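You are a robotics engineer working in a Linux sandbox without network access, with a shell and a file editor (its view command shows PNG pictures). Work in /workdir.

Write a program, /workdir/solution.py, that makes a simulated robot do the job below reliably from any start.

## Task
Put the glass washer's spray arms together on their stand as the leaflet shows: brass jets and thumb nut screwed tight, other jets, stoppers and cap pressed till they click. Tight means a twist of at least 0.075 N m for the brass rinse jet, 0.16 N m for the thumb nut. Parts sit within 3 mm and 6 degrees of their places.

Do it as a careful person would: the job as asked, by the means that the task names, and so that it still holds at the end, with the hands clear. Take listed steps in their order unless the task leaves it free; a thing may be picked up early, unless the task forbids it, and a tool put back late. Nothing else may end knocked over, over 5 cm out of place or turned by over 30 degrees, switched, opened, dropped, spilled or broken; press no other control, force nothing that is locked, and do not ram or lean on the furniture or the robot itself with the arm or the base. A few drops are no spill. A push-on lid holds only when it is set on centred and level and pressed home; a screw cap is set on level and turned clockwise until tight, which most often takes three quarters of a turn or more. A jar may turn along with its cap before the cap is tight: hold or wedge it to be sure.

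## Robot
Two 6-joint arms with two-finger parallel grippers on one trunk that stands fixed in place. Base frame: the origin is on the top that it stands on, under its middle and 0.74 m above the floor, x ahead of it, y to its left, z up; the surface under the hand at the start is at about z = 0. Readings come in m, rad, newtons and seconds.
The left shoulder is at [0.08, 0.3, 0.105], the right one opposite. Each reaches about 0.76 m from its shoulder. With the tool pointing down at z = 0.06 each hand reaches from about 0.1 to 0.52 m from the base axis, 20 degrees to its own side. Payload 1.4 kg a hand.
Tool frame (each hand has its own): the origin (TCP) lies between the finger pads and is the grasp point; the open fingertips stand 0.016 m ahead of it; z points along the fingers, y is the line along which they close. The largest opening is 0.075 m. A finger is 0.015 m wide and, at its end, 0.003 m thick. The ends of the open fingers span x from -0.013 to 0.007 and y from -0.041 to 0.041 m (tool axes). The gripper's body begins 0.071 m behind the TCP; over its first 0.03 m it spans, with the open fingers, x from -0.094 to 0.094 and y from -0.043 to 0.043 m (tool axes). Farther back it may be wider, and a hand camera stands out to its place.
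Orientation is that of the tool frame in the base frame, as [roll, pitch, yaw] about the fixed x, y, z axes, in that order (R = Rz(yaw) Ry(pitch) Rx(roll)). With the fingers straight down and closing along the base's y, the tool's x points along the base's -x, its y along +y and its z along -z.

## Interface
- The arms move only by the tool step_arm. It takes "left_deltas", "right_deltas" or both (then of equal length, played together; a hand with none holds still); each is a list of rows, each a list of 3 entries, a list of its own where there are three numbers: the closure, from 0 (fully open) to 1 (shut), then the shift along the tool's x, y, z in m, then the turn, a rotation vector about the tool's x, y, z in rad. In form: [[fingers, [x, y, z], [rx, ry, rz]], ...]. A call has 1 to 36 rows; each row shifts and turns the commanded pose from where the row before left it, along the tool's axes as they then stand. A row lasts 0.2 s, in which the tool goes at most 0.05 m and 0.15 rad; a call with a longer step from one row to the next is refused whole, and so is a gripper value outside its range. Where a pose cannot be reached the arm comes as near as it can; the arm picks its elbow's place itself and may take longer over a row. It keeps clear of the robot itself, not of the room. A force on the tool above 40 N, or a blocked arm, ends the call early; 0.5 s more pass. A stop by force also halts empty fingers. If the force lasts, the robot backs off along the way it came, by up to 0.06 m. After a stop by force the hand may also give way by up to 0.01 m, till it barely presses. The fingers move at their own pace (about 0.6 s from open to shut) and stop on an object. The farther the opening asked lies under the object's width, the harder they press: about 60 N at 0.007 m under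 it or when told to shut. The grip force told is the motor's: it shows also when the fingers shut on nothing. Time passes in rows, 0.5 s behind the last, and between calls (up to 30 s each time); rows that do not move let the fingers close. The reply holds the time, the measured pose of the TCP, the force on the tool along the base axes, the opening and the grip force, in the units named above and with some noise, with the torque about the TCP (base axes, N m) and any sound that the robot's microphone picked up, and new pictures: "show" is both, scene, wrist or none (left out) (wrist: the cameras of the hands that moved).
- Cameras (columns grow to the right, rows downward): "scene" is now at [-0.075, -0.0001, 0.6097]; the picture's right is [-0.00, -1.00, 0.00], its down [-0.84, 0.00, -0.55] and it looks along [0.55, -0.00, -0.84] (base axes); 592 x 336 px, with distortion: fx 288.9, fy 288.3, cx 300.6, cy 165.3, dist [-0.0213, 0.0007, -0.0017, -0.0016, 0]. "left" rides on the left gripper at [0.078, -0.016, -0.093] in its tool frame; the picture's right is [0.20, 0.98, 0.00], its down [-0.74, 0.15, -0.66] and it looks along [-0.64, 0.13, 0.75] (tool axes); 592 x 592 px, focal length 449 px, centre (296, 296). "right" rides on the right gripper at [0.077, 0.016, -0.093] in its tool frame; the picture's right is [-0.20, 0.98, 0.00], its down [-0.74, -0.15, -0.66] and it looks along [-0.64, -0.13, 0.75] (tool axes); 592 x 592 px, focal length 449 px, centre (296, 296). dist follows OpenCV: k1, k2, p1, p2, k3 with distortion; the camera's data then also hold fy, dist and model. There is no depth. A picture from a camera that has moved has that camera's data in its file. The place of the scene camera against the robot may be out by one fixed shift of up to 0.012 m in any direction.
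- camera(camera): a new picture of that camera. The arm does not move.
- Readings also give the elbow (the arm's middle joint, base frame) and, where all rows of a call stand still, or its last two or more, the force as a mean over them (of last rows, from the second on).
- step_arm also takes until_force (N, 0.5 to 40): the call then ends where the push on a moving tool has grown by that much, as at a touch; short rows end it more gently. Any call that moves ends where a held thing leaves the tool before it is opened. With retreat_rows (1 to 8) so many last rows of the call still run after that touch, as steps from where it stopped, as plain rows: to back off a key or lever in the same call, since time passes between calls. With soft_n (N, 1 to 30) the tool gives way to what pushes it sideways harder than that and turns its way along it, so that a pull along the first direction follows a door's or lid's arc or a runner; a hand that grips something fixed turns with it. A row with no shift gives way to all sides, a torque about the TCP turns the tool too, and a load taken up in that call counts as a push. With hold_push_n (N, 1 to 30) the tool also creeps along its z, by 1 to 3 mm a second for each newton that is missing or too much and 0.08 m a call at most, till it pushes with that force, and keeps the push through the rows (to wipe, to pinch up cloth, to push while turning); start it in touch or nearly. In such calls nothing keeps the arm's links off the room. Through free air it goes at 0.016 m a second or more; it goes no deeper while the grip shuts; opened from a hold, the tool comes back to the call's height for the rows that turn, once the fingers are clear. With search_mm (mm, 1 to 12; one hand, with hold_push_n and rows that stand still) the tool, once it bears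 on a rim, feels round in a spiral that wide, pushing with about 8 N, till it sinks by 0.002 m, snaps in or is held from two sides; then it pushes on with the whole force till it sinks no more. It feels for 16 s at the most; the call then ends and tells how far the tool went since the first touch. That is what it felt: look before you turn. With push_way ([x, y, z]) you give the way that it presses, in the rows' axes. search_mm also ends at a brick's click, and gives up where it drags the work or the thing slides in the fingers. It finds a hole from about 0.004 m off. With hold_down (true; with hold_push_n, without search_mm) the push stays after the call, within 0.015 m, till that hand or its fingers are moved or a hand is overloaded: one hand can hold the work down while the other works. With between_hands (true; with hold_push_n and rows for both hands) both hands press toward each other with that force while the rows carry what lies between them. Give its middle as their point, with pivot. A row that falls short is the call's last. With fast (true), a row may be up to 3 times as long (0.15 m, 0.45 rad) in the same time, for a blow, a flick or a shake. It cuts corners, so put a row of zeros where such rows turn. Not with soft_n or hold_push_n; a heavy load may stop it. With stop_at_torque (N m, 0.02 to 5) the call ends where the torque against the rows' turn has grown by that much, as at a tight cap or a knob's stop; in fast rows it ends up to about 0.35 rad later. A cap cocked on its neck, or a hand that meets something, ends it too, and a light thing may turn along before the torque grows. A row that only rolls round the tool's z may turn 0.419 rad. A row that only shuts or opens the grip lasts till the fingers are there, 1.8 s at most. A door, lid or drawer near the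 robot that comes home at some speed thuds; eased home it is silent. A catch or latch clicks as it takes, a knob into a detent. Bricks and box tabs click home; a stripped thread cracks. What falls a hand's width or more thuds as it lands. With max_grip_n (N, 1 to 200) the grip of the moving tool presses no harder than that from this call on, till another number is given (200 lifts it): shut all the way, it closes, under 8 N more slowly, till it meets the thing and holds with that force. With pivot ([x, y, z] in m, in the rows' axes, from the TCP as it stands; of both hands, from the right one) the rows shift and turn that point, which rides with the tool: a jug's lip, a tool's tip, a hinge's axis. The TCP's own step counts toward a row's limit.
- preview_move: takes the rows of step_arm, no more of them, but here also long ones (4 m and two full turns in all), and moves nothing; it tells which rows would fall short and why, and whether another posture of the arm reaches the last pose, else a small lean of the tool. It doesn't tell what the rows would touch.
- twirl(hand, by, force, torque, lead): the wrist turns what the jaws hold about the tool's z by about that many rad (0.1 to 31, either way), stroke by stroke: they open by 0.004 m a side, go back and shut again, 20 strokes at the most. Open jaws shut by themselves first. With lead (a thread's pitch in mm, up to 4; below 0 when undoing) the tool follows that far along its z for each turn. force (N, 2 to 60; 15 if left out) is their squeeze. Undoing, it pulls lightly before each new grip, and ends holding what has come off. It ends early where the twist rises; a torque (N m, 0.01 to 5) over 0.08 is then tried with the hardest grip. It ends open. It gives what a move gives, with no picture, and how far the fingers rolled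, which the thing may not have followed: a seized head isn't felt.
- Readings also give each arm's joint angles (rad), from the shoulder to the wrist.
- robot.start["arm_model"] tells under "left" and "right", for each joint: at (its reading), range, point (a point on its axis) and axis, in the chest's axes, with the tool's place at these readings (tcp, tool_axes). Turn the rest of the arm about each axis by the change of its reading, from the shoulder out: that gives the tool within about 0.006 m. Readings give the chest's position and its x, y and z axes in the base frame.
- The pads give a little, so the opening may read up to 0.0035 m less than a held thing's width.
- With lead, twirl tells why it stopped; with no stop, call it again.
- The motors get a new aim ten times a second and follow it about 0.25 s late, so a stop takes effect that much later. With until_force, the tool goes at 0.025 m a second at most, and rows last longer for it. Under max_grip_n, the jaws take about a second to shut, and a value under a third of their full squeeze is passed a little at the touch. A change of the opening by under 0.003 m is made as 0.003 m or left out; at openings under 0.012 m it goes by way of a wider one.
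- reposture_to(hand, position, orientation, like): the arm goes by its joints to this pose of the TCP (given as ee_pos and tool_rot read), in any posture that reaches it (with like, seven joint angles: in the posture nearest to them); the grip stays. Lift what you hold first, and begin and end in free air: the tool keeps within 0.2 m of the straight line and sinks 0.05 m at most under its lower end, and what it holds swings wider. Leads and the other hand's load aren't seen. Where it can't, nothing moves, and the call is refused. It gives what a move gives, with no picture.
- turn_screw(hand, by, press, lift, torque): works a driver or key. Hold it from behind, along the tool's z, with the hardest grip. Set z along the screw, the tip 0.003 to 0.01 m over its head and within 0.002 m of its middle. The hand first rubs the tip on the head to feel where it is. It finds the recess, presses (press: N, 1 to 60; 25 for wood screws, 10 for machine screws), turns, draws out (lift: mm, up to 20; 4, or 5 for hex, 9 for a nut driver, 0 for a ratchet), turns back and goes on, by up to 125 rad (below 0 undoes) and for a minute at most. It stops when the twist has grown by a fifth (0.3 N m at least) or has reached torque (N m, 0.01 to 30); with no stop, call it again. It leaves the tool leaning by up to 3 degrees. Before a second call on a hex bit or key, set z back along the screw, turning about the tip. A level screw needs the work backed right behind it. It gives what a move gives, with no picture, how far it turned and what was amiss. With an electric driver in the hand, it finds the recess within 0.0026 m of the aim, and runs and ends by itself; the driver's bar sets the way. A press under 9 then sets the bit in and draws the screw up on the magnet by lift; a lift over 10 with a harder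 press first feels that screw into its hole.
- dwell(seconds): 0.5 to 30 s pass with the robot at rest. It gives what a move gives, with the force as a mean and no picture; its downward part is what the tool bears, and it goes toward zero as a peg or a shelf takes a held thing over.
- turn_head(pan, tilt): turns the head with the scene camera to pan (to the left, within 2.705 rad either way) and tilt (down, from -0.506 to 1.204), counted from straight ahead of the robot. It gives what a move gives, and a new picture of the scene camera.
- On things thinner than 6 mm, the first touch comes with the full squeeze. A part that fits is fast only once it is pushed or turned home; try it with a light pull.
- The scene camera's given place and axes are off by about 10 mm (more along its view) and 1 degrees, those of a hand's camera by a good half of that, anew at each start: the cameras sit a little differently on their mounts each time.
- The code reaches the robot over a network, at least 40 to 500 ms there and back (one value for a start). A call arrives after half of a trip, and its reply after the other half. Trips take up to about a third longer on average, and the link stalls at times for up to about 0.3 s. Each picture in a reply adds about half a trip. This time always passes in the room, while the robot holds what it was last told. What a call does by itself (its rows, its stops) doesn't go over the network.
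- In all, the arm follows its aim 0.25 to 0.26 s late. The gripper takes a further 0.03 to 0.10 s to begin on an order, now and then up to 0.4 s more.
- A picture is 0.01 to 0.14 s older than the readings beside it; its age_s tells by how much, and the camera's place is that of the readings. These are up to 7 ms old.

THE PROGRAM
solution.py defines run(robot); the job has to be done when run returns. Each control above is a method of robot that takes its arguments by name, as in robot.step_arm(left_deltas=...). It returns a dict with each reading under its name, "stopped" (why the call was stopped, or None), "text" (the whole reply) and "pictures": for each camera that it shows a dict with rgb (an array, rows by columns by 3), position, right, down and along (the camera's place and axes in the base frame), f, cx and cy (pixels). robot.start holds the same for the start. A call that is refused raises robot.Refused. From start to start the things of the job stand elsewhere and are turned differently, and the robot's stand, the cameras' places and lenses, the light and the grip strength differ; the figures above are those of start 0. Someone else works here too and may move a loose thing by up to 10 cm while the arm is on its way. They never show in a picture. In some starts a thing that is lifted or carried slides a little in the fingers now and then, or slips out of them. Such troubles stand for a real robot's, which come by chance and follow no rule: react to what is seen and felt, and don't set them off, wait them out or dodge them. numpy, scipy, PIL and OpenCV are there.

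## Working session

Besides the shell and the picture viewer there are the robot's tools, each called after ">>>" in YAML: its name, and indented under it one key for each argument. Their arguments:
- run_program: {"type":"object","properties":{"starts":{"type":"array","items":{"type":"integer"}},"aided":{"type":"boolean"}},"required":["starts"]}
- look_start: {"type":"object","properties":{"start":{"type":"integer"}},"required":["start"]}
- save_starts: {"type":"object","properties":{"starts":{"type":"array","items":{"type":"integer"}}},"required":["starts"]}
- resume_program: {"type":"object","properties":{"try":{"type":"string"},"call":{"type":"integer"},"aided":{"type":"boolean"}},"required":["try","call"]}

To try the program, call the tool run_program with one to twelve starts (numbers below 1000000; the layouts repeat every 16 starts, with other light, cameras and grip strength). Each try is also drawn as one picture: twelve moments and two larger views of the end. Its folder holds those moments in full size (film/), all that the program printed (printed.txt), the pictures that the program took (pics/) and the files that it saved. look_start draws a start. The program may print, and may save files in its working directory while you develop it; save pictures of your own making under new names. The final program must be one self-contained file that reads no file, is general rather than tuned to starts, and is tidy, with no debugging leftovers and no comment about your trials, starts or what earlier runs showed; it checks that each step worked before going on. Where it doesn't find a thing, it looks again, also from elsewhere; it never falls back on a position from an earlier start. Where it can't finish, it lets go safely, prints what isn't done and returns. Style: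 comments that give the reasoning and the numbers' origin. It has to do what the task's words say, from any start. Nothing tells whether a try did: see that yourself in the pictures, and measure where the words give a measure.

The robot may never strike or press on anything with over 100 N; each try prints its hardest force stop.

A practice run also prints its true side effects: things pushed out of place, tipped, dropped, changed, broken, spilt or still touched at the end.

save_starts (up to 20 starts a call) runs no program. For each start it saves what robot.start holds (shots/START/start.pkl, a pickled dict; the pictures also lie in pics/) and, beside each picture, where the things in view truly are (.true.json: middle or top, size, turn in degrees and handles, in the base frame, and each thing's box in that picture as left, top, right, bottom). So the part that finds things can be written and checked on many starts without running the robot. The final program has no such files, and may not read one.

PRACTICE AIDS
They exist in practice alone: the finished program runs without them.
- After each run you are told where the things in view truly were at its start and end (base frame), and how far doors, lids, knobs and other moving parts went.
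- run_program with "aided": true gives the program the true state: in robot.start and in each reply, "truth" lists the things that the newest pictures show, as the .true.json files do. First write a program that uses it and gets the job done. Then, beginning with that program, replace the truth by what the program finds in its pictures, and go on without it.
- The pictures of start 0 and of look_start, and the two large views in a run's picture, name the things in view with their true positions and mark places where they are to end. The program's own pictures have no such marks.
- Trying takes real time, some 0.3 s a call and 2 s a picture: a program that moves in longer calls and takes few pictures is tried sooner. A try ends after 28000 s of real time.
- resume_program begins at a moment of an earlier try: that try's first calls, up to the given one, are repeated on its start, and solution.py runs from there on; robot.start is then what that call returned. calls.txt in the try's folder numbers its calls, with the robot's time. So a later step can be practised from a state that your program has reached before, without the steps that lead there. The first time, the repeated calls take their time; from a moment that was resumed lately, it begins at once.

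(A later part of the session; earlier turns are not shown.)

```bash
cd /workdir && ls -la . src dev runs && cat build.sh
```

```text
.:
total 48
drwxr-xr-x  9 agent agent 4096 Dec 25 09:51 .
drwxr-xr-x 22 root  root  4096 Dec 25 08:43 ..
-rwxr-xr-x  1 agent agent  199 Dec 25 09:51 build.sh
drwxr-xr-x  3 agent agent 4096 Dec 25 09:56 dev
drwxr-xr-x  2 agent agent 4096 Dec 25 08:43 pics
drwxr-xr-x 30 agent agent 4096 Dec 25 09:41 runs
drwxr-xr-x 18 agent agent 4096 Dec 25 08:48 shots
-rw-r--r--  1 agent agent 2449 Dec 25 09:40 solution.py
drwxr-xr-x  2 agent agent 4096 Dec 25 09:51 src
drwxr-xr-x  3 agent agent 4096 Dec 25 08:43 start0
drwxr-xr-x  2 agent agent 4096 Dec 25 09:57 tmp

dev:
total 92
drwxr-xr-x 3 agent agent  4096 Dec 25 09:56 .
drwxr-xr-x 9 agent agent  4096 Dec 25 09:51 ..
drwxr-xr-x 2 agent agent  4096 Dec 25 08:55 __pycache__
-rw-r--r-- 1 agent agent  2687 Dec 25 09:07 a1.py
-rw-r--r-- 1 agent agent  1687 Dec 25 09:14 a2.py
-rw-r--r-- 1 agent agent  1752 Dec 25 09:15 a3.py
-rw-r--r-- 1 agent agent  2038 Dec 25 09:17 a4.py
-rw-r--r-- 1 agent agent  2085 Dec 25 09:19 a5.py
-rw-r--r-- 1 agent agent  1331 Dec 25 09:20 a6.py
-rw-r--r-- 1 agent agent  2296 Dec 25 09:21 a7.py
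-rw-r--r-- 1 agent agent  3682 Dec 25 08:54 base.py
-rw-r--r-- 1 agent agent   996 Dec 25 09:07 crop.py
-rw-r--r-- 1 agent agent  2585 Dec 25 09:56 dims.py
-rw-r--r-- 1 agent agent  2871 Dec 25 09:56 dims2.py
-rw-r--r-- 1 agent agent  1391 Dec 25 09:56 dims3.py
-rw-r--r-- 1 agent agent 15877 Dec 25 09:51 lib.py
-rw-r--r-- 1 agent agent  3814 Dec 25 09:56 models.py
-rw-r--r-- 1 agent agent 11174 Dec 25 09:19 vis.py

runs:
total 120
drwxr-xr-x 30 agent agent 4096 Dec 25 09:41 .
drwxr-xr-x  9 agent agent 4096 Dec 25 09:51 ..
drwxr-xr-x  3 agent agent 4096 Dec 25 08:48 002_start1
drwxr-xr-x  4 agent agent 4096 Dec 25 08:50 003_start0
drwxr-xr-x  4 agent agent 4096 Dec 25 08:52 004_start0
drwxr-xr-x  4 agent agent 4096 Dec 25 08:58 005_start0
drwxr-xr-x  4 agent agent 4096 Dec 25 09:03 006_start0
drwxr-xr-x  4 agent agent 4096 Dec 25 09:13 007_start0
drwxr-xr-x  4 agent agent 4096 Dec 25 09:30 008_start0
drwxr-xr-x  4 agent agent 4096 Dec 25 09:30 008_start1
drwxr-xr-x  4 agent agent 4096 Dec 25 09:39 009_start0
drwxr-xr-x  4 agent agent 4096 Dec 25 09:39 009_start1
drwxr-xr-x  4 agent agent 4096 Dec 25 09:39 009_start10
drwxr-xr-x  4 agent agent 4096 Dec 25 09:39 009_start11
drwxr-xr-x  4 agent agent 4096 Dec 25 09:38 009_start2
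drwxr-xr-x  4 agent agent 4096 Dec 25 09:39 009_start3
drwxr-xr-x  4 agent agent 4096 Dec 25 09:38 009_start4
drwxr-xr-x  4 agent agent 4096 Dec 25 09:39 009_start5
drwxr-xr-x  4 agent agent 4096 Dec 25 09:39 009_start6
drwxr-xr-x  4 agent agent 4096 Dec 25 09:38 009_start7
drwxr-xr-x  4 agent agent 4096 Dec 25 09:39 009_start8
drwxr-xr-x  4 agent agent 4096 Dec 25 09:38 009_start9
drwxr-xr-x  4 agent agent 4096 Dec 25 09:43 010_start14
drwxr-xr-x  4 agent agent 4096 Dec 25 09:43 010_start15
drwxr-xr-x  4 agent agent 4096 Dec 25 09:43 010_start2
drwxr-xr-x  4 agent agent 4096 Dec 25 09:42 010_start3
drwxr-xr-x  4 agent agent 4096 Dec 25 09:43 010_start4
drwxr-xr-x  4 agent agent 4096 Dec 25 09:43 010_start5
drwxr-xr-x  4 agent agent 4096 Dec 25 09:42 010_start8
drwxr-xr-x  4 agent agent 4096 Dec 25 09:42 010_start9

src:
total 28
drwxr-xr-x 2 agent agent 4096 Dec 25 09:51 .
drwxr-xr-x 9 agent agent 4096 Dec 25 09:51 ..
-rw-r--r-- 1 agent agent 7333 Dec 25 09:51 10_geometry.py
-rw-r--r-- 1 agent agent 8544 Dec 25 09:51 30_vision.py
#!/bin/sh
# joins the sections into lib.py (for offline tests); "./build.sh final" also writes solution.py
cd /workdir; cat src/*.py > dev/lib.py
[ "$1" = final ] && cp dev/lib.py solution.py
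exit 0
```

```bash
cd /workdir && cat src/10_geometry.py src/30_vision.py
```

```text
"""Puts the glass washer's spray arms together on their stand."""
import itertools

import cv2
import numpy as np
from numpy.linalg import inv, norm
from scipy.spatial import ConvexHull
from scipy.spatial.transform import Rotation

cv2.setNumThreads(1)
MM, DEG = 1e-3, np.pi / 180
EX, EY, UP = np.eye(3)


# ---------------------------------------------------------------- poses and shapes

def rot(vector):
    """Rotation matrix of a rotation vector, or of many."""
    vector = np.asarray(vector, float)
    return Rotation.from_rotvec(vector.reshape(-1, 3)).as_matrix().reshape(vector.shape + (3,))


def turn_of(R):
    """Rotation vector of a rotation matrix, or of many."""
    return Rotation.from_matrix(R.reshape(-1, 3, 3)).as_rotvec().reshape(R.shape[:-1])


def frame(R=np.eye(3), p=(0, 0, 0)):
    M = np.zeros(np.broadcast_shapes(np.shape(R)[:-2], np.shape(p)[:-1]) + (4, 4))
    M[..., :3, :3], M[..., :3, 3], M[..., 3, 3] = R, p, 1
    return M


def apply(M, points):
    return points @ np.swapaxes(M[..., :3, :3], -1, -2) + (M[..., None, :3, 3] if M.ndim > 2 else M[:3, 3])


def nudge(M, step):
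    """The pose shifted by step[:3] and turned about its own origin by step[3:], in the outer axes."""
    step = np.asarray(step, float)
    return frame(rot(step[..., 3:]) @ M[..., :3, :3], M[..., :3, 3] + step[..., :3])


def offset(A, B):
    """The step for which nudge(B, step) is A."""
    turn = turn_of(A[..., :3, :3] @ np.swapaxes(B[..., :3, :3], -1, -2))
    return np.concatenate([A[..., :3, 3] - B[..., :3, 3], turn], -1)


def raised(M, height):
    return frame(M[..., :3, :3], M[..., :3, 3] + np.multiply.outer(height, UP))


def unit(v):
    return v / np.maximum(norm(v, axis=-1, keepdims=True), 1e-12)


def heading(angle):
    return np.stack([np.cos(angle), np.sin(angle), np.zeros_like(angle)], -1)


def lever(arm):
    """Turns a small shift and turn about one point into those about a point `arm` away from it."""
    L = np.eye(6)
    L[:3, 3:] = np.cross(arm, np.eye(3))
    return L


def spread(shift, turn):
    """Covariance of a pose from standard deviations in mm and degrees (one number or three each)."""
    return np.diag(np.r_[np.broadcast_to(shift, 3) * MM, np.broadcast_to(turn, 3) * DEG] ** 2)


def along(starts, spans, step):
    """Points every `step` along straight pieces, and the direction at each."""
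    counts = np.maximum(1, np.round(norm(spans, axis=1) / step)).astype(int)
    piece = np.repeat(np.arange(len(counts)), counts)
    share = (np.arange(len(piece)) - (np.cumsum(counts) - counts)[piece] + .5) / counts[piece]
    return starts[piece] + share[:, None] * spans[piece], unit(spans)[piece]


class Lathe:
    """A turned shape: its closed (radius, height) profile in mm, going out, up and in again.

    The circles at the corners listed in `smooth` show in a picture only as part of the silhouette.
    """

    def __init__(self, profile, at=(0, 0, 0), smooth=()):
        self.profile, self.at, self.smooth = np.array(profile, float) * MM, np.array(at, float) * MM, smooth
        self.spans = np.roll(self.profile, -1, 0) - self.profile
        self.normals = unit(self.spans[:, ::-1] * [1, -1])
        self.off_axis = 2 * self.profile[:, 0] + self.spans[:, 0] > 0
        ring = heading(np.arange(12) * 30 * DEG)
        self.corners = np.vstack([r * ring + z * UP for r, z in self.profile]) + self.at

    def edges(self, eye, step):
        eye = eye - self.at
        points, ways = [], []
        for i, (r, z) in enumerate(self.profile):
            if r > 0:
                out = heading(np.linspace(0, 2 * np.pi, max(10, int(2 * np.pi * r / step)), endpoint=False))
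                a, b = (nr * (out @ eye - r) + nz * (eye[2] - z) > 0 for nr, nz in self.normals[[i - 1, i]])
                out = out[a ^ b if i in self.smooth else a | b]
                points.append(r * out + z * UP)
                ways.append(out[:, [1, 0, 2]] * [-1, 1, 0])
            nr, nz = self.normals[i]
            grazing = (r - nz / nr * (eye[2] - z)) / max(np.hypot(*eye[:2]), 1e-9) if nr > .05 else 1
            if abs(grazing) < 1:
                p, d = along(self.profile[[i]], self.spans[[i]], step)
                for out in heading(np.arctan2(eye[1], eye[0]) + np.arccos(grazing) * np.array([1, -1])):
                    points.append(p @ [out, UP])
                    ways.append(d @ [out, UP])
        return np.vstack(points) + self.at, np.vstack(ways)

    def hides(self, points, rays):
        """Whether each ray meets one of the cones that make up the surface."""
        o, v = (points - self.at).T[:, :, None], rays.T[:, :, None]
        (r, z), (dr, dz) = self.profile[self.off_axis].T, self.spans[self.off_axis].T
        dz = np.where(np.abs(dz) < 1e-6, 1e-6, dz)
        r0, rv = r + dr / dz * (o[2] - z), dr / dz * v[2]
        a, b = v[0] ** 2 + v[1] ** 2 - rv ** 2, o[0] * v[0] + o[1] * v[1] - r0 * rv
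        disc = b * b - a * (o[0] ** 2 + o[1] ** 2 - r0 ** 2)
        t = (np.sqrt(np.maximum(disc, 0)) * [[[1]], [[-1]]] - b) / a
        share = (o[2] + t * v[2] - z) / dz
        return ((disc > 0) & (t > .6 * MM) & (share >= 0) & (share <= 1)).any((0, 2))


class Block:
    """The convex hull of corners given in mm. Of a plain one only the silhouette shows."""

    def __init__(self, corners, plain=False):
        hull = ConvexHull(np.array(corners, float) * MM)
        planes, self.corners = hull.equations, hull.points[hull.vertices]
        ribs = np.array([(*np.delete(face, k), i, j) for i, face in enumerate(hull.simplices)
                         for k, j in enumerate(hull.neighbors[i]) if j > i and planes[i, :3] @ planes[j, :3] < .9999])
        self.starts = hull.points[ribs[:, 0]]
        self.spans = hull.points[ribs[:, 1]] - self.starts
        self.sides = planes[ribs[:, 2:]]
        self.smooth = plain | (self.sides[:, :, :3].prod(1).sum(1) > .8)
        self.planes = np.unique(planes.round(6), axis=0)

    def edges(self, eye, step):
        a, b = (self.sides @ np.r_[eye, 1] > 0).T
        shown = np.where(self.smooth, a ^ b, a | b)
        return along(self.starts[shown], self.spans[shown], step)

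    def hides(self, points, rays):
        rate = rays @ self.planes[:, :3].T + 1e-12
        t = -(points @ self.planes[:, :3].T + self.planes[:, 3] + .1 * MM) / rate
        return np.where(rate > 0, t, np.inf).min(1) > np.maximum(np.where(rate < 0, t, -np.inf).max(1), 0)


class Wire:
    """A line through points given in mm."""

    def __init__(self, corners):
        self.corners = np.array(corners, float) * MM

    def edges(self, eye, step):
        return along(self.corners[:-1], np.diff(self.corners, axis=0), step)

    def hides(self, points, rays):
        return np.zeros(len(points), bool)


def box(xs, ys, zs, plain=False):
    return Block(list(itertools.product(xs, ys, zs)), plain)


def tube(radius, low, high, bore=0, at=(0, 0, 0)):
    return Lathe([(bore, low), (radius, low), (radius, high), (bore, high)], at)


def outline(shapes, eye, step):
    """Points on the edges that can be seen from `eye`, and the edge's direction at each."""
    points, ways = map(np.vstack, zip(*(shape.edges(eye, step) for shape in shapes)))
    rays = unit(eye - points)
    seen = ~np.any([shape.hides(points, rays) for shape in shapes], 0)
    return points[seen], ways[seen]


# ---------------------------------------------------------------- finding a shape in a picture

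def sample(image, uv):
    """The image at sub-pixel places; zero outside it."""
    flat = uv.reshape(-1, 2).astype(np.float32)
    padded = np.vstack([flat, np.zeros((-len(flat) % 1024 + 1024, 2), np.float32)]).reshape(-1, 1024, 2)
    values = cv2.remap(image, padded, None, cv2.INTER_LINEAR).reshape((-1,) + image.shape[2:])
    return values[:len(flat)].reshape(uv.shape[:-1] + image.shape[2:])


def edge_weight(contrast):
    """0 to 1. Grain and soft shadows change the brightness by under 3 % a pixel, true edges by over 10 %."""
    return contrast ** 2 / (contrast ** 2 + .06 ** 2)


def camera_pose(picture):
    axes = np.array([picture['right'], picture['down'], picture['along']]).T
    return frame(rot(turn_of(axes)), picture['position'])


class Fit:
    """Where a shape was found.

    info and pull are the normal equations of the edges alone about `pose`; `count` edge points should have
    shown, and `score` is the share of them that did.
    """

    def __init__(self, pose, info=np.zeros((6, 6)), pull=np.zeros(6), score=0, count=0):
        self.pose, self.info, self.pull, self.score, self.count = pose, info, pull, score, count


class View:
    """One picture, its camera's pose, and which of its pixels are free of the hand."""

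    def __init__(self, picture):
        self.rgb, self.f, self.pose = picture['rgb'], picture['f'], camera_pose(picture)
        self.centre = np.array([picture['cx'], picture['cy']]) - .5
        if 'dist' in picture:
            lens = [np.array([[self.f, 0, self.centre[0]], [0, fy, self.centre[1]], [0, 0, 1]])
                    for fy in (picture['fy'], self.f)]
            self.rgb = cv2.undistort(self.rgb, lens[0], np.array(picture['dist'], float), None, lens[1])
        self.smooth = cv2.GaussianBlur(self.rgb.astype(np.float32), (0, 0), .8)
        self.free = np.pad(np.ones(np.subtract(self.rgb.shape[:2], 6), np.float32), 3)
        self.fields = {}

    @property
    def eye(self):
        return self.pose[:3, 3]

    def project(self, points):
        local = (points - self.eye) @ self.pose[:3, :3]
        return self.centre + self.f * local[..., :2] / np.maximum(local[..., 2:], MM)

    def scale(self, points):
        """Pixels per metre at these points."""
        return self.f / np.maximum((points - self.eye) @ self.pose[:3, 2], MM)

    def ground(self, uv, height):
        """Where the rays of these pixels come down to a height; rays that don't end far away."""
        rays = np.concatenate([(uv - self.centre) / self.f, np.ones_like(uv[..., :1])], -1) @ self.pose[:3, :3].T
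        return self.eye + rays * ((height - self.eye[2]) / np.minimum(rays[..., 2], -1e-3))[..., None]

    def shows(self, points):
        return sample(self.free, self.project(points)) > .99

    def silhouette(self, shapes, M, grow=0):
        mask = np.zeros(self.free.shape, np.uint8)
        for shape in shapes:
            corners = np.clip(self.project(apply(M, shape.corners)), -1e4, 1e4)
            cv2.fillConvexPoly(mask, cv2.convexHull(corners.round().astype(np.int32)), 1)
        return cv2.dilate(mask, np.ones((2 * grow + 1,) * 2, np.uint8)) > 0

    def field(self, blur):
        """The direction of the edges as (cos, sin) of twice their normal's angle, scaled by their weight."""
        if blur not in self.fields:
            if blur:
                self.fields[blur] = cv2.GaussianBlur(self.field(0), (0, 0), blur) * np.hypot(1, blur / 1.5)
            else:
                gx, gy = (cv2.Sobel(self.smooth, cv2.CV_32F, *d) / 8 for d in ((1, 0), (0, 1)))
                double = np.dstack([(gx * gx - gy * gy).sum(2), (2 * gx * gy).sum(2)])
                power = norm(double, axis=2) + 1e-6
                weight = edge_weight(np.sqrt(power) / (self.smooth.mean(2) + 25))
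                self.fields[0] = double * (weight * self.free / power)[..., None]
        return self.fields[blur]

    def edge_points(self, shapes, M, gap=4, others=()):
        """Points about `gap` pixels apart on the shape's edges that neither the hand nor other things hide."""
        step = gap * norm(M[:3, 3] - self.eye) / self.f
        points, ways = outline(shapes, apply(inv(M), self.eye), step)
        points, ways = apply(M, points), ways @ M[:3, :3].T
        seen = self.shows(points)
        for other in others:
            seen[seen] = ~other.hides(points[seen], self.eye)
        points, ways = points[seen], ways[seen]
        uv = self.project(points)
        return points, uv, unit(self.project(points + ways * 1e-4) - uv)[:, ::-1] * [-1, 1]

    def seek(self, uv, normals, reach):
        """How many pixels along each normal the nearest clear edge lies, and that edge's weight."""
        steps = np.arange(-reach - 2, reach + 2.1, .5)
        line = uv[:, None] + steps[:, None] * normals[:, None]
        side = (normals[:, ::-1] * [1.5, -1.5])[:, None]
        profile = sum(sample(self.smooth, line + k * side) for k in (-1, 0, 1)) / 3
        slope = norm(profile[:, 2:] - profile[:, :-2], axis=2)
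        before, here, after = slope[:, :-2], slope[:, 1:-1], slope[:, 2:]
        free = cv2.erode(sample(self.free, line), np.ones((1, 7), np.uint8))[:, 2:-2] > .99
        contrast = here / (profile.mean(2)[:, 2:-2] + 25)
        weight = edge_weight(contrast) * ((here >= before) & (here > after) & free)
        place = steps[2:-2] + .25 * np.clip((before - after) / np.minimum(before - 2 * here + after, -1e-9), -1, 1)
        best = np.arange(len(uv)), (weight * contrast ** .25 * np.exp(-(steps[2:-2] / reach) ** 2)).argmax(1)
        return place[best], weight[best]

    def rates(self, points, normals, M):
        """Pixels that each point moves along its normal per shift and turn of the shape."""
        local = (points - self.eye) @ self.pose[:3, :3]
        g = np.c_[normals, -(normals * local[:, :2]).sum(1) / local[:, 2]] * self.f / local[:, 2:]
        g = g @ self.pose[:3, :3].T
        return np.c_[g, np.cross(points - M[:3, 3], g)]

    def fit(self, shapes, M, doubt, prior=None, reaches=(5, 3, 2, 2), gap=4, others=()):
        """Draws the shape from M onto the picture's edges; it is expected at `prior` with covariance `doubt`."""
        prior, hold = M if prior is None else prior, inv(doubt)
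        for reach in reaches:
            points, uv, normals = self.edge_points(shapes, M, gap, others)
            if len(points) < 8:
                return Fit(M)
            miss, weight = self.seek(uv, normals, reach)
            J, astray, step = self.rates(points, normals, M), offset(M, prior), np.zeros(6)
            for width in reach / np.arange(1, 5):
                w = weight / (1 + ((miss - J @ step) / width) ** 2) ** 2
                info = J.T @ (J * w[:, None])
                step = np.linalg.solve(info + hold, J.T @ (w * miss) - hold @ astray)
            M, miss = nudge(M, step), miss - J @ step
        return Fit(M, info, J.T @ (w * miss), np.mean(weight * np.exp(-.5 * miss ** 2)), len(miss))

    def match(self, shapes, M, poses, blur, gap=8, others=()):
        """A quick measure of how well each of many poses near M lies on the picture's edges."""
        points, _, normals = self.edge_points(shapes, M, gap, others)
        double = np.c_[normals[:, 0] ** 2 - normals[:, 1] ** 2, 2 * normals.prod(1)]
        uv = self.project(apply(poses @ inv(M), points))
        return np.einsum('kni,ni->k', sample(self.field(blur), uv), double)

    def find(self, shapes, prior, doubt, gap=4, others=()):
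        """Like fit, for any doubt: random poses are first bred towards the edges, from blurred to sharp."""
        points, _, normals = self.edge_points(shapes, prior, 3 * gap, others)
        if len(points) < 4:
            return Fit(prior)
        J, hold, rng = self.rates(points, normals, prior), inv(doubt), np.random.default_rng(0)
        mean, cover = np.zeros(6), doubt
        for _ in range(5):
            blur = np.sqrt(((J @ cover) * J).sum(1).mean()) / 3
            if blur < .8:
                break
            steps = rng.multivariate_normal(mean, 1.5 * cover, 1500, method='eigh')
            merit = self.match(shapes, nudge(prior, mean), nudge(prior, steps), min(round(blur), 6), 3 * gap, others)
            best = steps[np.argsort(((steps @ hold) * steps).sum(1) / 10 - merit)[:25]]
            mean, cover = best[:8].mean(0), np.cov(best.T) + .02 * cover
        return self.fit(shapes, nudge(prior, mean), doubt, prior, gap=gap, others=others)
```

```bash
cd /workdir && cat dev/base.py dev/models.py dev/a7.py dev/crop.py; cat solution.py
```

```text
import numpy as np, pickle, sys, os
from scipy.spatial.transform import Rotation as Rot
np.set_printoptions(suppress=True,linewidth=200,precision=4)
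J6=[0,1,3,4,5,6]
DOWN=np.diag([-1.,1,-1])
def rotv(v): return Rot.from_rotvec(v).as_matrix()
def logr(R): return Rot.from_matrix(R).as_rotvec()
def T(R,p):
    M=np.eye(4);M[:3,:3]=R;M[:3,3]=p;return M
def pose(r,h): return T(Rot.from_euler('xyz',r[h+'_tool_rot']).as_matrix(),r[h+'_ee_pos'])
def ori(yaw,pitch=0,roll=0):
    return rotv([0,0,np.radians(yaw)])@rotv([0,-np.radians(pitch),0])@DOWN@rotv([0,0,np.radians(roll)])
class Kin:
    def __init__(s,start,h):
        m=start['arm_model'][h];c=np.array(start['chest position'])
        s.at=np.array(m['at'])[J6];s.rng=np.array(m['range'])[J6]
        s.pt=np.array(m['point'])[J6]+c;a=np.array(m['axis'])[J6];s.ax=a/np.linalg.norm(a,axis=1)[:,None]
        s.T0=T(Rot.from_matrix(np.array(m['tool_axes']).T).as_matrix(),np.array(m['tcp'])+c)
    def fk(s,q,jac=False):
        M=np.eye(4);A=[];P=[]
        for i in range(6):
            A.append(M[:3,:3]@s.ax[i]);P.append(M[:3,:3]@s.pt[i]+M[:3,3])
            R=rotv(s.ax[i]*(q[i]-s.at[i]));M=M@T(R,s.pt[i]-R@s.pt[i])
        M=M@s.T0
        if not jac: return M
        A=np.array(A);P=np.array(P)
        return M,np.vstack([np.cross(A,M[:3,3]-P).T,A.T])
    def ik(s,M,q=None):
        if q is None:
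            b=M[:3,3]-s.pt[0];q=np.array([np.arctan2(b[1],b[0])*s.ax[0][2],.3,1.5,1.2,1.57,0])
        q=np.array(q,float)
        for _ in range(60):
            C,J=s.fk(q,True)
            e=np.r_[M[:3,3]-C[:3,3],logr(M[:3,:3]@C[:3,:3].T)]
            if np.abs(e).max()<1e-7: return q
            d=np.linalg.solve(J.T@J+1e-6*np.eye(6),J.T@e);q+=d*min(1,.4/np.abs(d).max())
        return None
    def ok(s,q,m=0.0): return q is not None and bool(np.all(q>s.rng[:,0]+m) and np.all(q<s.rng[:,1]-m))
class Rec:
    def __init__(s,robot):
        s.robot=robot;s.log=[];s.start=robot.start;s.Refused=robot.Refused
    def __getattr__(s,n):
        def f(**k):
            r=getattr(s.robot,n)(**k);s.log.append((n,k,r));return r
        return f
    def save(s): pickle.dump((s.start,s.log),open('log.pkl','wb'))
class Arm:
    def __init__(s,robot,h):
        s.robot=robot;s.h=h;s.k=Kin(robot.start,h);s.r=robot.start;s.cmd=pose(s.r,h);s.g=0
    @property
    def q(s): return np.array(s.r[s.h+'_joint angles'])[J6]
    @property
    def pose(s): return pose(s.r,s.h)
    def play(s,poses,still=0,**k):
        rows=[];C=s.cmd
        for M in poses:
            D=np.linalg.inv(C)@M;rows.append([s.g,D[:3,3].tolist(),logr(D[:3,:3]).tolist()]);C=M
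        rows+=[[s.g,[0,0,0],[0,0,0]]]*still
        while rows:
            kk=dict(k)
            if len(rows)>36: kk.pop('show',None)
            s.r=s.robot.step_arm(**{s.h+'_deltas':rows[:36]},**kk);rows=rows[36:]
        s.cmd=C;s.r['cmd']=C;s.r['hand']=s.h
        return s.r
    def line(s,M,step=.03,rs=.1,**k):
        rv=logr(s.cmd[:3,:3].T@M[:3,:3]);d=M[:3,3]-s.cmd[:3,3]
        n=int(max(1,np.ceil(np.linalg.norm(d)/step),np.ceil(np.linalg.norm(rv)/rs)))
        return s.play([T(s.cmd[:3,:3]@rotv(rv*i/n),s.cmd[:3,3]+d*i/n) for i in range(1,n+1)],**k)
    def joint(s,M,**k):
        q0=s.k.ik(s.cmd,s.q);q1=s.k.ik(M)
        assert s.k.ok(q1,0.01),q1
        n=1
        while True:
            P=[s.k.fk(q0+(q1-q0)*i/n) for i in range(n+1)]
            if all(np.linalg.norm(a[:3,3]-b[:3,3])<.04 and np.linalg.norm(logr(a[:3,:3].T@b[:3,:3]))<.13 for a,b in zip(P,P[1:])): break
            n+=1
        return s.play(P[1:],**k)
    def err(s):
        M=s.pose;return np.r_[(M[:3,3]-s.cmd[:3,3])*1000,np.degrees(logr(M[:3,:3]@s.cmd[:3,:3].T))].round(2)
from lib import *
def G(p): return type('G',(),p)
def jet(p):
    g=G(p);return [Lathe([(0,9),(g.b,9),(g.b,g.bc),(g.b+g.bc,0),(g.r,0),(g.r,g.s),(g.d,g.h),(0,g.h)],(0,0,-8.5))]
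def cap(p):
    g=G(p);return [Lathe([(0,9),(g.b,9),(g.b,0),(g.r,0),(g.r,g.s),(g.d,g.m),(0,g.h)],(0,0,-8),smooth=(5,))]
def stopper(p):
    g=G(p);return [Lathe([(0,0),(g.b-g.bc,0),(g.b,g.bc),(g.b,g.s),(g.r,g.s),(g.r,g.h-g.c),(g.r-g.c,g.h),(0,g.h)],(0,0,-11),smooth=(2,))]
def brass(p):
    g=G(p);return [Block([(g.a/np.cos(30*DEG)*np.cos(a),g.a/np.cos(30*DEG)*np.sin(a),z-9) for a in (np.arange(6)*60+30)*DEG for z in (0,g.s)]),Lathe([(0,g.s),(g.r,g.s),(g.r,g.t),(g.d,g.h),(g.b,g.h),(g.b,g.t),(0,g.t)],(0,0,-9),smooth=(2,))]
def ring(p):
    g=G(p);return [Lathe([(g.b+g.c,0),(g.r,0),(g.r,g.h),(g.b+g.c,g.h),(g.b,g.h-g.c),(g.b,g.c)],(0,0,-4.5),smooth=(0,3))]
def sleeve(p):
    g=G(p);return [Lathe([(g.b,0),(g.r,0),(g.r,g.h),(g.b,g.h)],(0,0,-11))]
def nut(p):
    g=G(p);return [Lathe([(g.b,0),(g.r,0),(g.r,g.h),(g.b,g.h)],(0,0,-7))]
def nip(x,g): return Lathe([(0,g.bt),(g.nr,g.bt),(g.nr,g.nh-g.nc),(g.nr-g.nc,g.nh),(g.nb,g.nh),(0,g.nh)],(x,0,-g.o),smooth=(1,2))
def bar(s,g,x0):
    plan=[(x0,g.w)]+[(g.l-g.rr+g.rr*np.sin(a),g.w-g.rr+g.rr*np.cos(a)) for a in np.arange(4)*30*DEG]
    return Block([(s*(x-(i if x>x0 else 0)),e*(y-i),z-g.o) for x,y in plan for e in(1,-1) for i,z in((g.c,g.bb),(0,g.bb+g.c),(0,g.bt-g.c),(g.c,g.bt))],True)
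def wash(p):
    g=G(p);g.o=13.5;o=[Lathe([(g.b,0),(g.r,0),(g.r,g.h),(g.b+1,g.h),(g.b,g.h-1)],(0,0,-g.o),smooth=(3,))]
    for s in(1,-1):
        o+=[bar(s,g,15)]+[nip(s*x,g) for x in(g.x1,g.x2,g.x3)]+[Wire([(s*g.x4+g.hr*np.cos(a),g.hr*np.sin(a),g.bt-g.o) for a in np.arange(19)*20*DEG])]
    return o
def rinse(p):
    g=G(p);g.o=12.5;o=[Lathe([(g.b,0),(g.r,0),(g.r,g.h),(g.b+1,g.h),(g.b,g.h-1)],(0,0,-g.o),smooth=(3,))]
    for s in(1,-1): o+=[bar(s,g,15)]+[nip(s*x,g) for x in(g.x1,g.x2)]
    return o
def board(p):
    g=G(p);return [box((-g.x,g.x),(-g.y,g.y),(0,g.h),True)]
def stand(p):
    g=G(p)
    o=[box((-145,145),(-g.ww,g.ww),(0,g.th)),Lathe([(0,g.th),(g.cr,g.th),(g.cr,g.col),(g.sr,g.col),(g.sr,g.sh-g.sc),(g.sr-g.sc,g.sh),(g.tr,g.sh),(g.tr,148-g.tc),(g.tr-g.tc,148),(0,148)])]
    for s in (1,-1):
        o+=[box((-g.cw,g.cw),(s*g.ww,s*135),(0,g.th)),box((s*g.lo-g.lt,s*g.lo+g.lt),(-g.lw,g.lw),(g.th,g.ls),True),box((-g.pw,g.pw),(s*g.hi-g.pt,s*g.hi+g.pt),(g.th,g.hb),True),box((-g.hw,g.hw),(s*g.hi-g.pt,s*g.hi+g.pt),(g.hb,g.hs),True)]
        for e in (1,-1):
            o.append(Block([(s*g.lo+d*g.lt,e*y,z) for d in (1,-1) for y,z in ((g.li,g.ls),(g.lw,g.ls),(g.lw,g.lz),(g.lw-1,g.lz),(g.li,g.lz-5))],True))
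            o.append(Block([(e*x,s*g.hi+d*g.pt,z) for d in (1,-1) for x,z in ((g.hn,g.hs),(g.hw,g.hs),(g.hw,g.hz),(g.hw-1,g.hz),(g.hn,g.hz-5))],True))
    return o
MAKE={'wash jet':jet,'drive jet':jet,'spindle cap':cap,'end stopper':stopper,'brass rinse jet':brass,'bearing ring':ring,'spacer sleeve':sleeve,'thumb nut':nut,'wash arm':wash,'rinse arm':rinse,'arm board':board,'jet board':board,'spray arm stand':stand}
PAR={jet:dict(r=9,s=13.6,d=1.9,h=16.8,b=5.2,bc=.1),cap:dict(r=9,s=12.5,d=6.25,m=14.8,h=16,b=4.5),stopper:dict(b=5.9,bc=1.4,s=9,r=11,h=21.5,c=1.5),brass:dict(a=8.5,s=10.9,r=7.7,t=14,d=4,h=18,b=1),
 ring:dict(b=7.4,c=.8,r=16,h=8.6),sleeve:dict(b=8,r=13.5,h=22),nut:dict(b=4.5,r=16.5,h=14),
 wash:dict(r=21,h=25,b=7.45,w=15,l=145,rr=11,c=1,bb=3,bt=19,nr=4.7,nh=27.3,nc=1.3,nb=2.5,x1=52.3,x2=78.3,x3=104.3,x4=131,hr=6.6),
 rinse:dict(r=17,h=20,b=7.45,w=8,l=128,rr=2.5,c=2,bb=3,bt=17,nr=4,nh=25.3,nc=1.1,nb=1.9,x1=58.5,x2=114.5),board:dict(x=150,y=130,h=8),
 stand:dict(ww=27.9,th=8,cw=27,lo=92.2,lw=20.2,lt=4.5,ls=38.3,lz=49.6,li=16,hi=85.3,hz=107.6,hs=96.8,hb=91.85,hw=13.2,hn=8.95,pw=7.5,pt=4.7,sh=123.7,col=26.4,cr=15.5,sr=7,tr=3.9,tc=1.05,sc=1.46)}
import pickle,sys;sys.path.insert(0,'dev')
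from vis import *
from base import Kin,J6
np.set_printoptions(suppress=True,linewidth=200,precision=2)
s,L=pickle.load(open('runs/007_start0/log.pkl','rb'));k=Kin(s,'right')
par,D=pickle.load(open('tmp/stand.pkl','rb'))
def sk(v): return np.array([[0,-v[2],v[1]],[v[2],0,-v[0]],[-v[1],v[0],0]])
def feats(q,fr,opt):
    M=np.eye(4);Fs=[]
    for i in range(6):
        Fs.append((M[:3,:3],app(M,k.pt[i])));R=rotv(k.ax[i]*(q[i]-k.at[i]));M=M@T(R,k.pt[i]-R@k.pt[i])
    Tm,J=k.fk(q,True);p=Tm[:3,3];Fs.append((Tm[:3,:3],p));B=[]
    for i,(R,c) in enumerate(Fs):
        if 'geo' in opt or i in (0,6):
            B.append(np.vstack([R,0*R])*.002);B.append(np.vstack([-sk(p-c)@R,R])*.01)
    B.append(J*.02)
    if 'ecc' in opt: B+=[J*np.sin(q)*.02,J*np.cos(q)*.02]
    if 'ecc2' in opt: B+=[J*np.sin(2*q)*.005,J*np.cos(2*q)*.005]
    if 'fr' in opt: B.append(J*np.clip(fr/.01,-1,1)*.004)
    if 'sag' in opt:
        tau=np.zeros(6)
        for i,(m,c) in enumerate([(0,0),(1,(Fs[1][1]+Fs[2][1])/2),(1,(Fs[2][1]+Fs[3][1])/2),(.4,Fs[4][1]),(.4,Fs[5][1]),(.7,(Fs[5][1]+p)/2)]):
            for j in range(i+1):
                if m: tau[j]+=np.cross(c-Fs[j][1],[0,0,-9.8*m])@J[3:,j]
        B.append(J*tau*[0,.002,.002,.01,.01,.01])
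    return np.hstack(B)
Z=[]
for q,tool,nom,X,C,(H,sc),F,cmd in D:
    if 'usecam' in sys.argv: tool=nom@inv(T((inv(tool)@nom)[:3,:3],(.07732,.01581,-.09375)))
    q=k.ik(tool,np.array(q)[J6]);t=C@inv(X);e=np.r_[t[:3,3]-tool[:3,3],logr(t[:3,:3]@tool[:3,:3].T)]
    R=C[:3,:3];A=np.block([[R,-sk(t[:3,3]-[.325,-.105,0])@R],[0*R,R]])
    Z.append((q,k.ik(cmd,q)-q,e,A@inv(H)@A.T*4))
print('meas sd',np.median([np.sqrt(np.diag(z[3])) for z in Z],0)*([1000]*3+[57]*3))
for opt in (['geo'],['ecc'],['geo','fr'],['ecc','fr'],['geo','fr','sag'],['geo','fr','ecc'],['geo','fr','sag','ecc','ecc2']):
    Fm=[feats(q,fr,opt) for q,fr,e,S in Z];W=[inv(z[3]+np.diag([.0003]*3+[.001]*3)**2) for z in Z]
    H=np.eye(Fm[0].shape[1])+sum(f.T@w@f for f,w in zip(Fm,W));b=sum(f.T@w@z[2] for f,w,z in zip(Fm,W,Z))
    r=np.array([z[2]-f@np.linalg.solve(H-f.T@w@f,b-f.T@w@z[2]) for f,w,z in zip(Fm,W,Z)])*([1000]*3+[57]*3)
    print(opt,np.median(np.abs(r),0)*1.48,r.std(0))
    if opt==['geo','fr']: print(np.linalg.solve(H,b)[-6:]*.004*57)
import cv2,numpy as np
def crop(rgb,x,y,w,h,k,gain=1,rot=True,grid=10):
    im=rgb[::-1,::-1,::-1] if rot else rgb[:,:,::-1]
    im=np.ascontiguousarray(im[y:y+h,x:x+w]);im=(255*(im/255.)**(1/gain)).astype(np.uint8)
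    im=cv2.resize(im,None,fx=k,fy=k,interpolation=cv2.INTER_CUBIC)
    if grid:
        for u in range(-(-x//grid)*grid,x+w,grid):
            p=int((u-x+.5)*k);cv2.line(im,(p,0),(p,8),(0,0,255),1)
            if u%(2*grid)==0: cv2.putText(im,str(u),(p-12,20),0,.4,(0,0,255),1)
        for u in range(-(-y//grid)*grid,y+h,grid):
            p=int((u-y+.5)*k);cv2.line(im,(0,p),(8,p),(0,0,255),1)
            if u%(2*grid)==0: cv2.putText(im,str(u),(9,p+4),0,.4,(0,0,255),1)
    return im
def mont(ims,n,name):
    h=max(i.shape[0] for i in ims);w=max(i.shape[1] for i in ims)
    ims=[np.pad(i,((0,h-i.shape[0]),(0,w-i.shape[1]),(0,0))) for i in ims]
    while len(ims)%n: ims.append(ims[0]*0)
    cv2.imwrite(name,np.vstack([np.hstack(ims[i:i+n]) for i in range(0,len(ims),n)]))
import sys,time; sys.path.insert(0,'/workdir/dev')
from base import *
def run(robot):
    robot=Rec(robot);t0=time.time()
    try: go(robot)
    finally: robot.save();print('real',t0%1e4,time.time()%1e4)
def path(a,M):
    q0=a.k.ik(a.cmd,a.q);q1=a.k.ik(M)
    if not a.k.ok(q1,0.01): return None
    n=1
    while True:
        P=[a.k.fk(q0+(q1-q0)*i/n) for i in range(n+1)]
        if all(np.linalg.norm(x[:3,3]-y[:3,3])<.04 and np.linalg.norm(logr(x[:3,:3].T@y[:3,:3]))<.13 for x,y in zip(P,P[1:])): break
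        n+=1
    rows=[[0,(np.linalg.inv(x)@y)[:3,3].tolist(),logr(x[:3,:3].T@y[:3,:3]).tolist()] for x,y in zip(P,P[1:])]
    t=a.robot.robot.preview_move(**{a.h+'_deltas':rows[:36]})['text']
    if 'every row is in reach' not in t: print('short',M[:3,3],t[:200]);return None
    return P[1:]
def goto(a,M,show='wrist'):
    P=path(a,M)
    if P is None: return False
    a.play(P,show=show);return True
def go(robot):
    robot.turn_head(pan=2.6,tilt=-.3)
    seen={}
    for h,sg,V in (('right',-1,[(-60,.36,0),(-60,.25,0),(-50,.21,100),(-30,.25,0),(0,.25,0),(0,.38,0),(-30,.38,0)]),('left',1,[(5,.38,0),(5,.25,0),(-25,.25,0),(-45,.22,90),(-55,.27,0),(-25,.36,0)])):
        a=Arm(robot,h);b=np.array([.06,.3*sg,0]);seen={}
        for az,r,ro in V:
            p=b+[r*np.cos(np.radians(az)),r*np.sin(np.radians(az)),.14]
            if not goto(a,T(ori(az+ro,2 if r<.3 else 10),p)): print('no',h,az,r,ro);continue
            for t in a.r.get('truth') or []: seen[t['name'],tuple(t['centre'])]=t
        for t in seen.values():
            c=np.array(t['centre'])
            if (c[1]>-.15)!=(h=='left') or 'arm' in t['name'] or 'stand' in t['name'] or 'leaf' in t['name'] or 'tilt' not in t or 'board' in t['name'] or c[2]>.04: continue
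            if t.get('tilt',0)>3 or t['name'] in('thumb nut','spindle cap','spacer sleeve'):
                d=c-b;az=np.degrees(np.arctan2(d[1],d[0]));r=np.hypot(*d[:2])
                for ro,pt in ((0,0),(0,15),(60,0),(-60,0),(100,0),(-100,0)):
                    R=ori(az+ro,pt);M=T(R,c+R@[.015,0,-.05])
                    if h=='left' and c[1]>.33: M=T(R,c+R@[.015,0,-.09])
                    U=T(R,[*M[:2,3],.13])
                    if r<.2 and abs(ro)<90: continue
                    if a.k.ok(a.k.ik(M),.02) and goto(a,U,'none'):
                        if goto(a,M): goto(a,U,'none');break
        goto(a,T(ori(sg*80,5),b+[.05,sg*.3,.17]) if h=='right' else T(ori(0,5),b+[.3,0,.15]))
```

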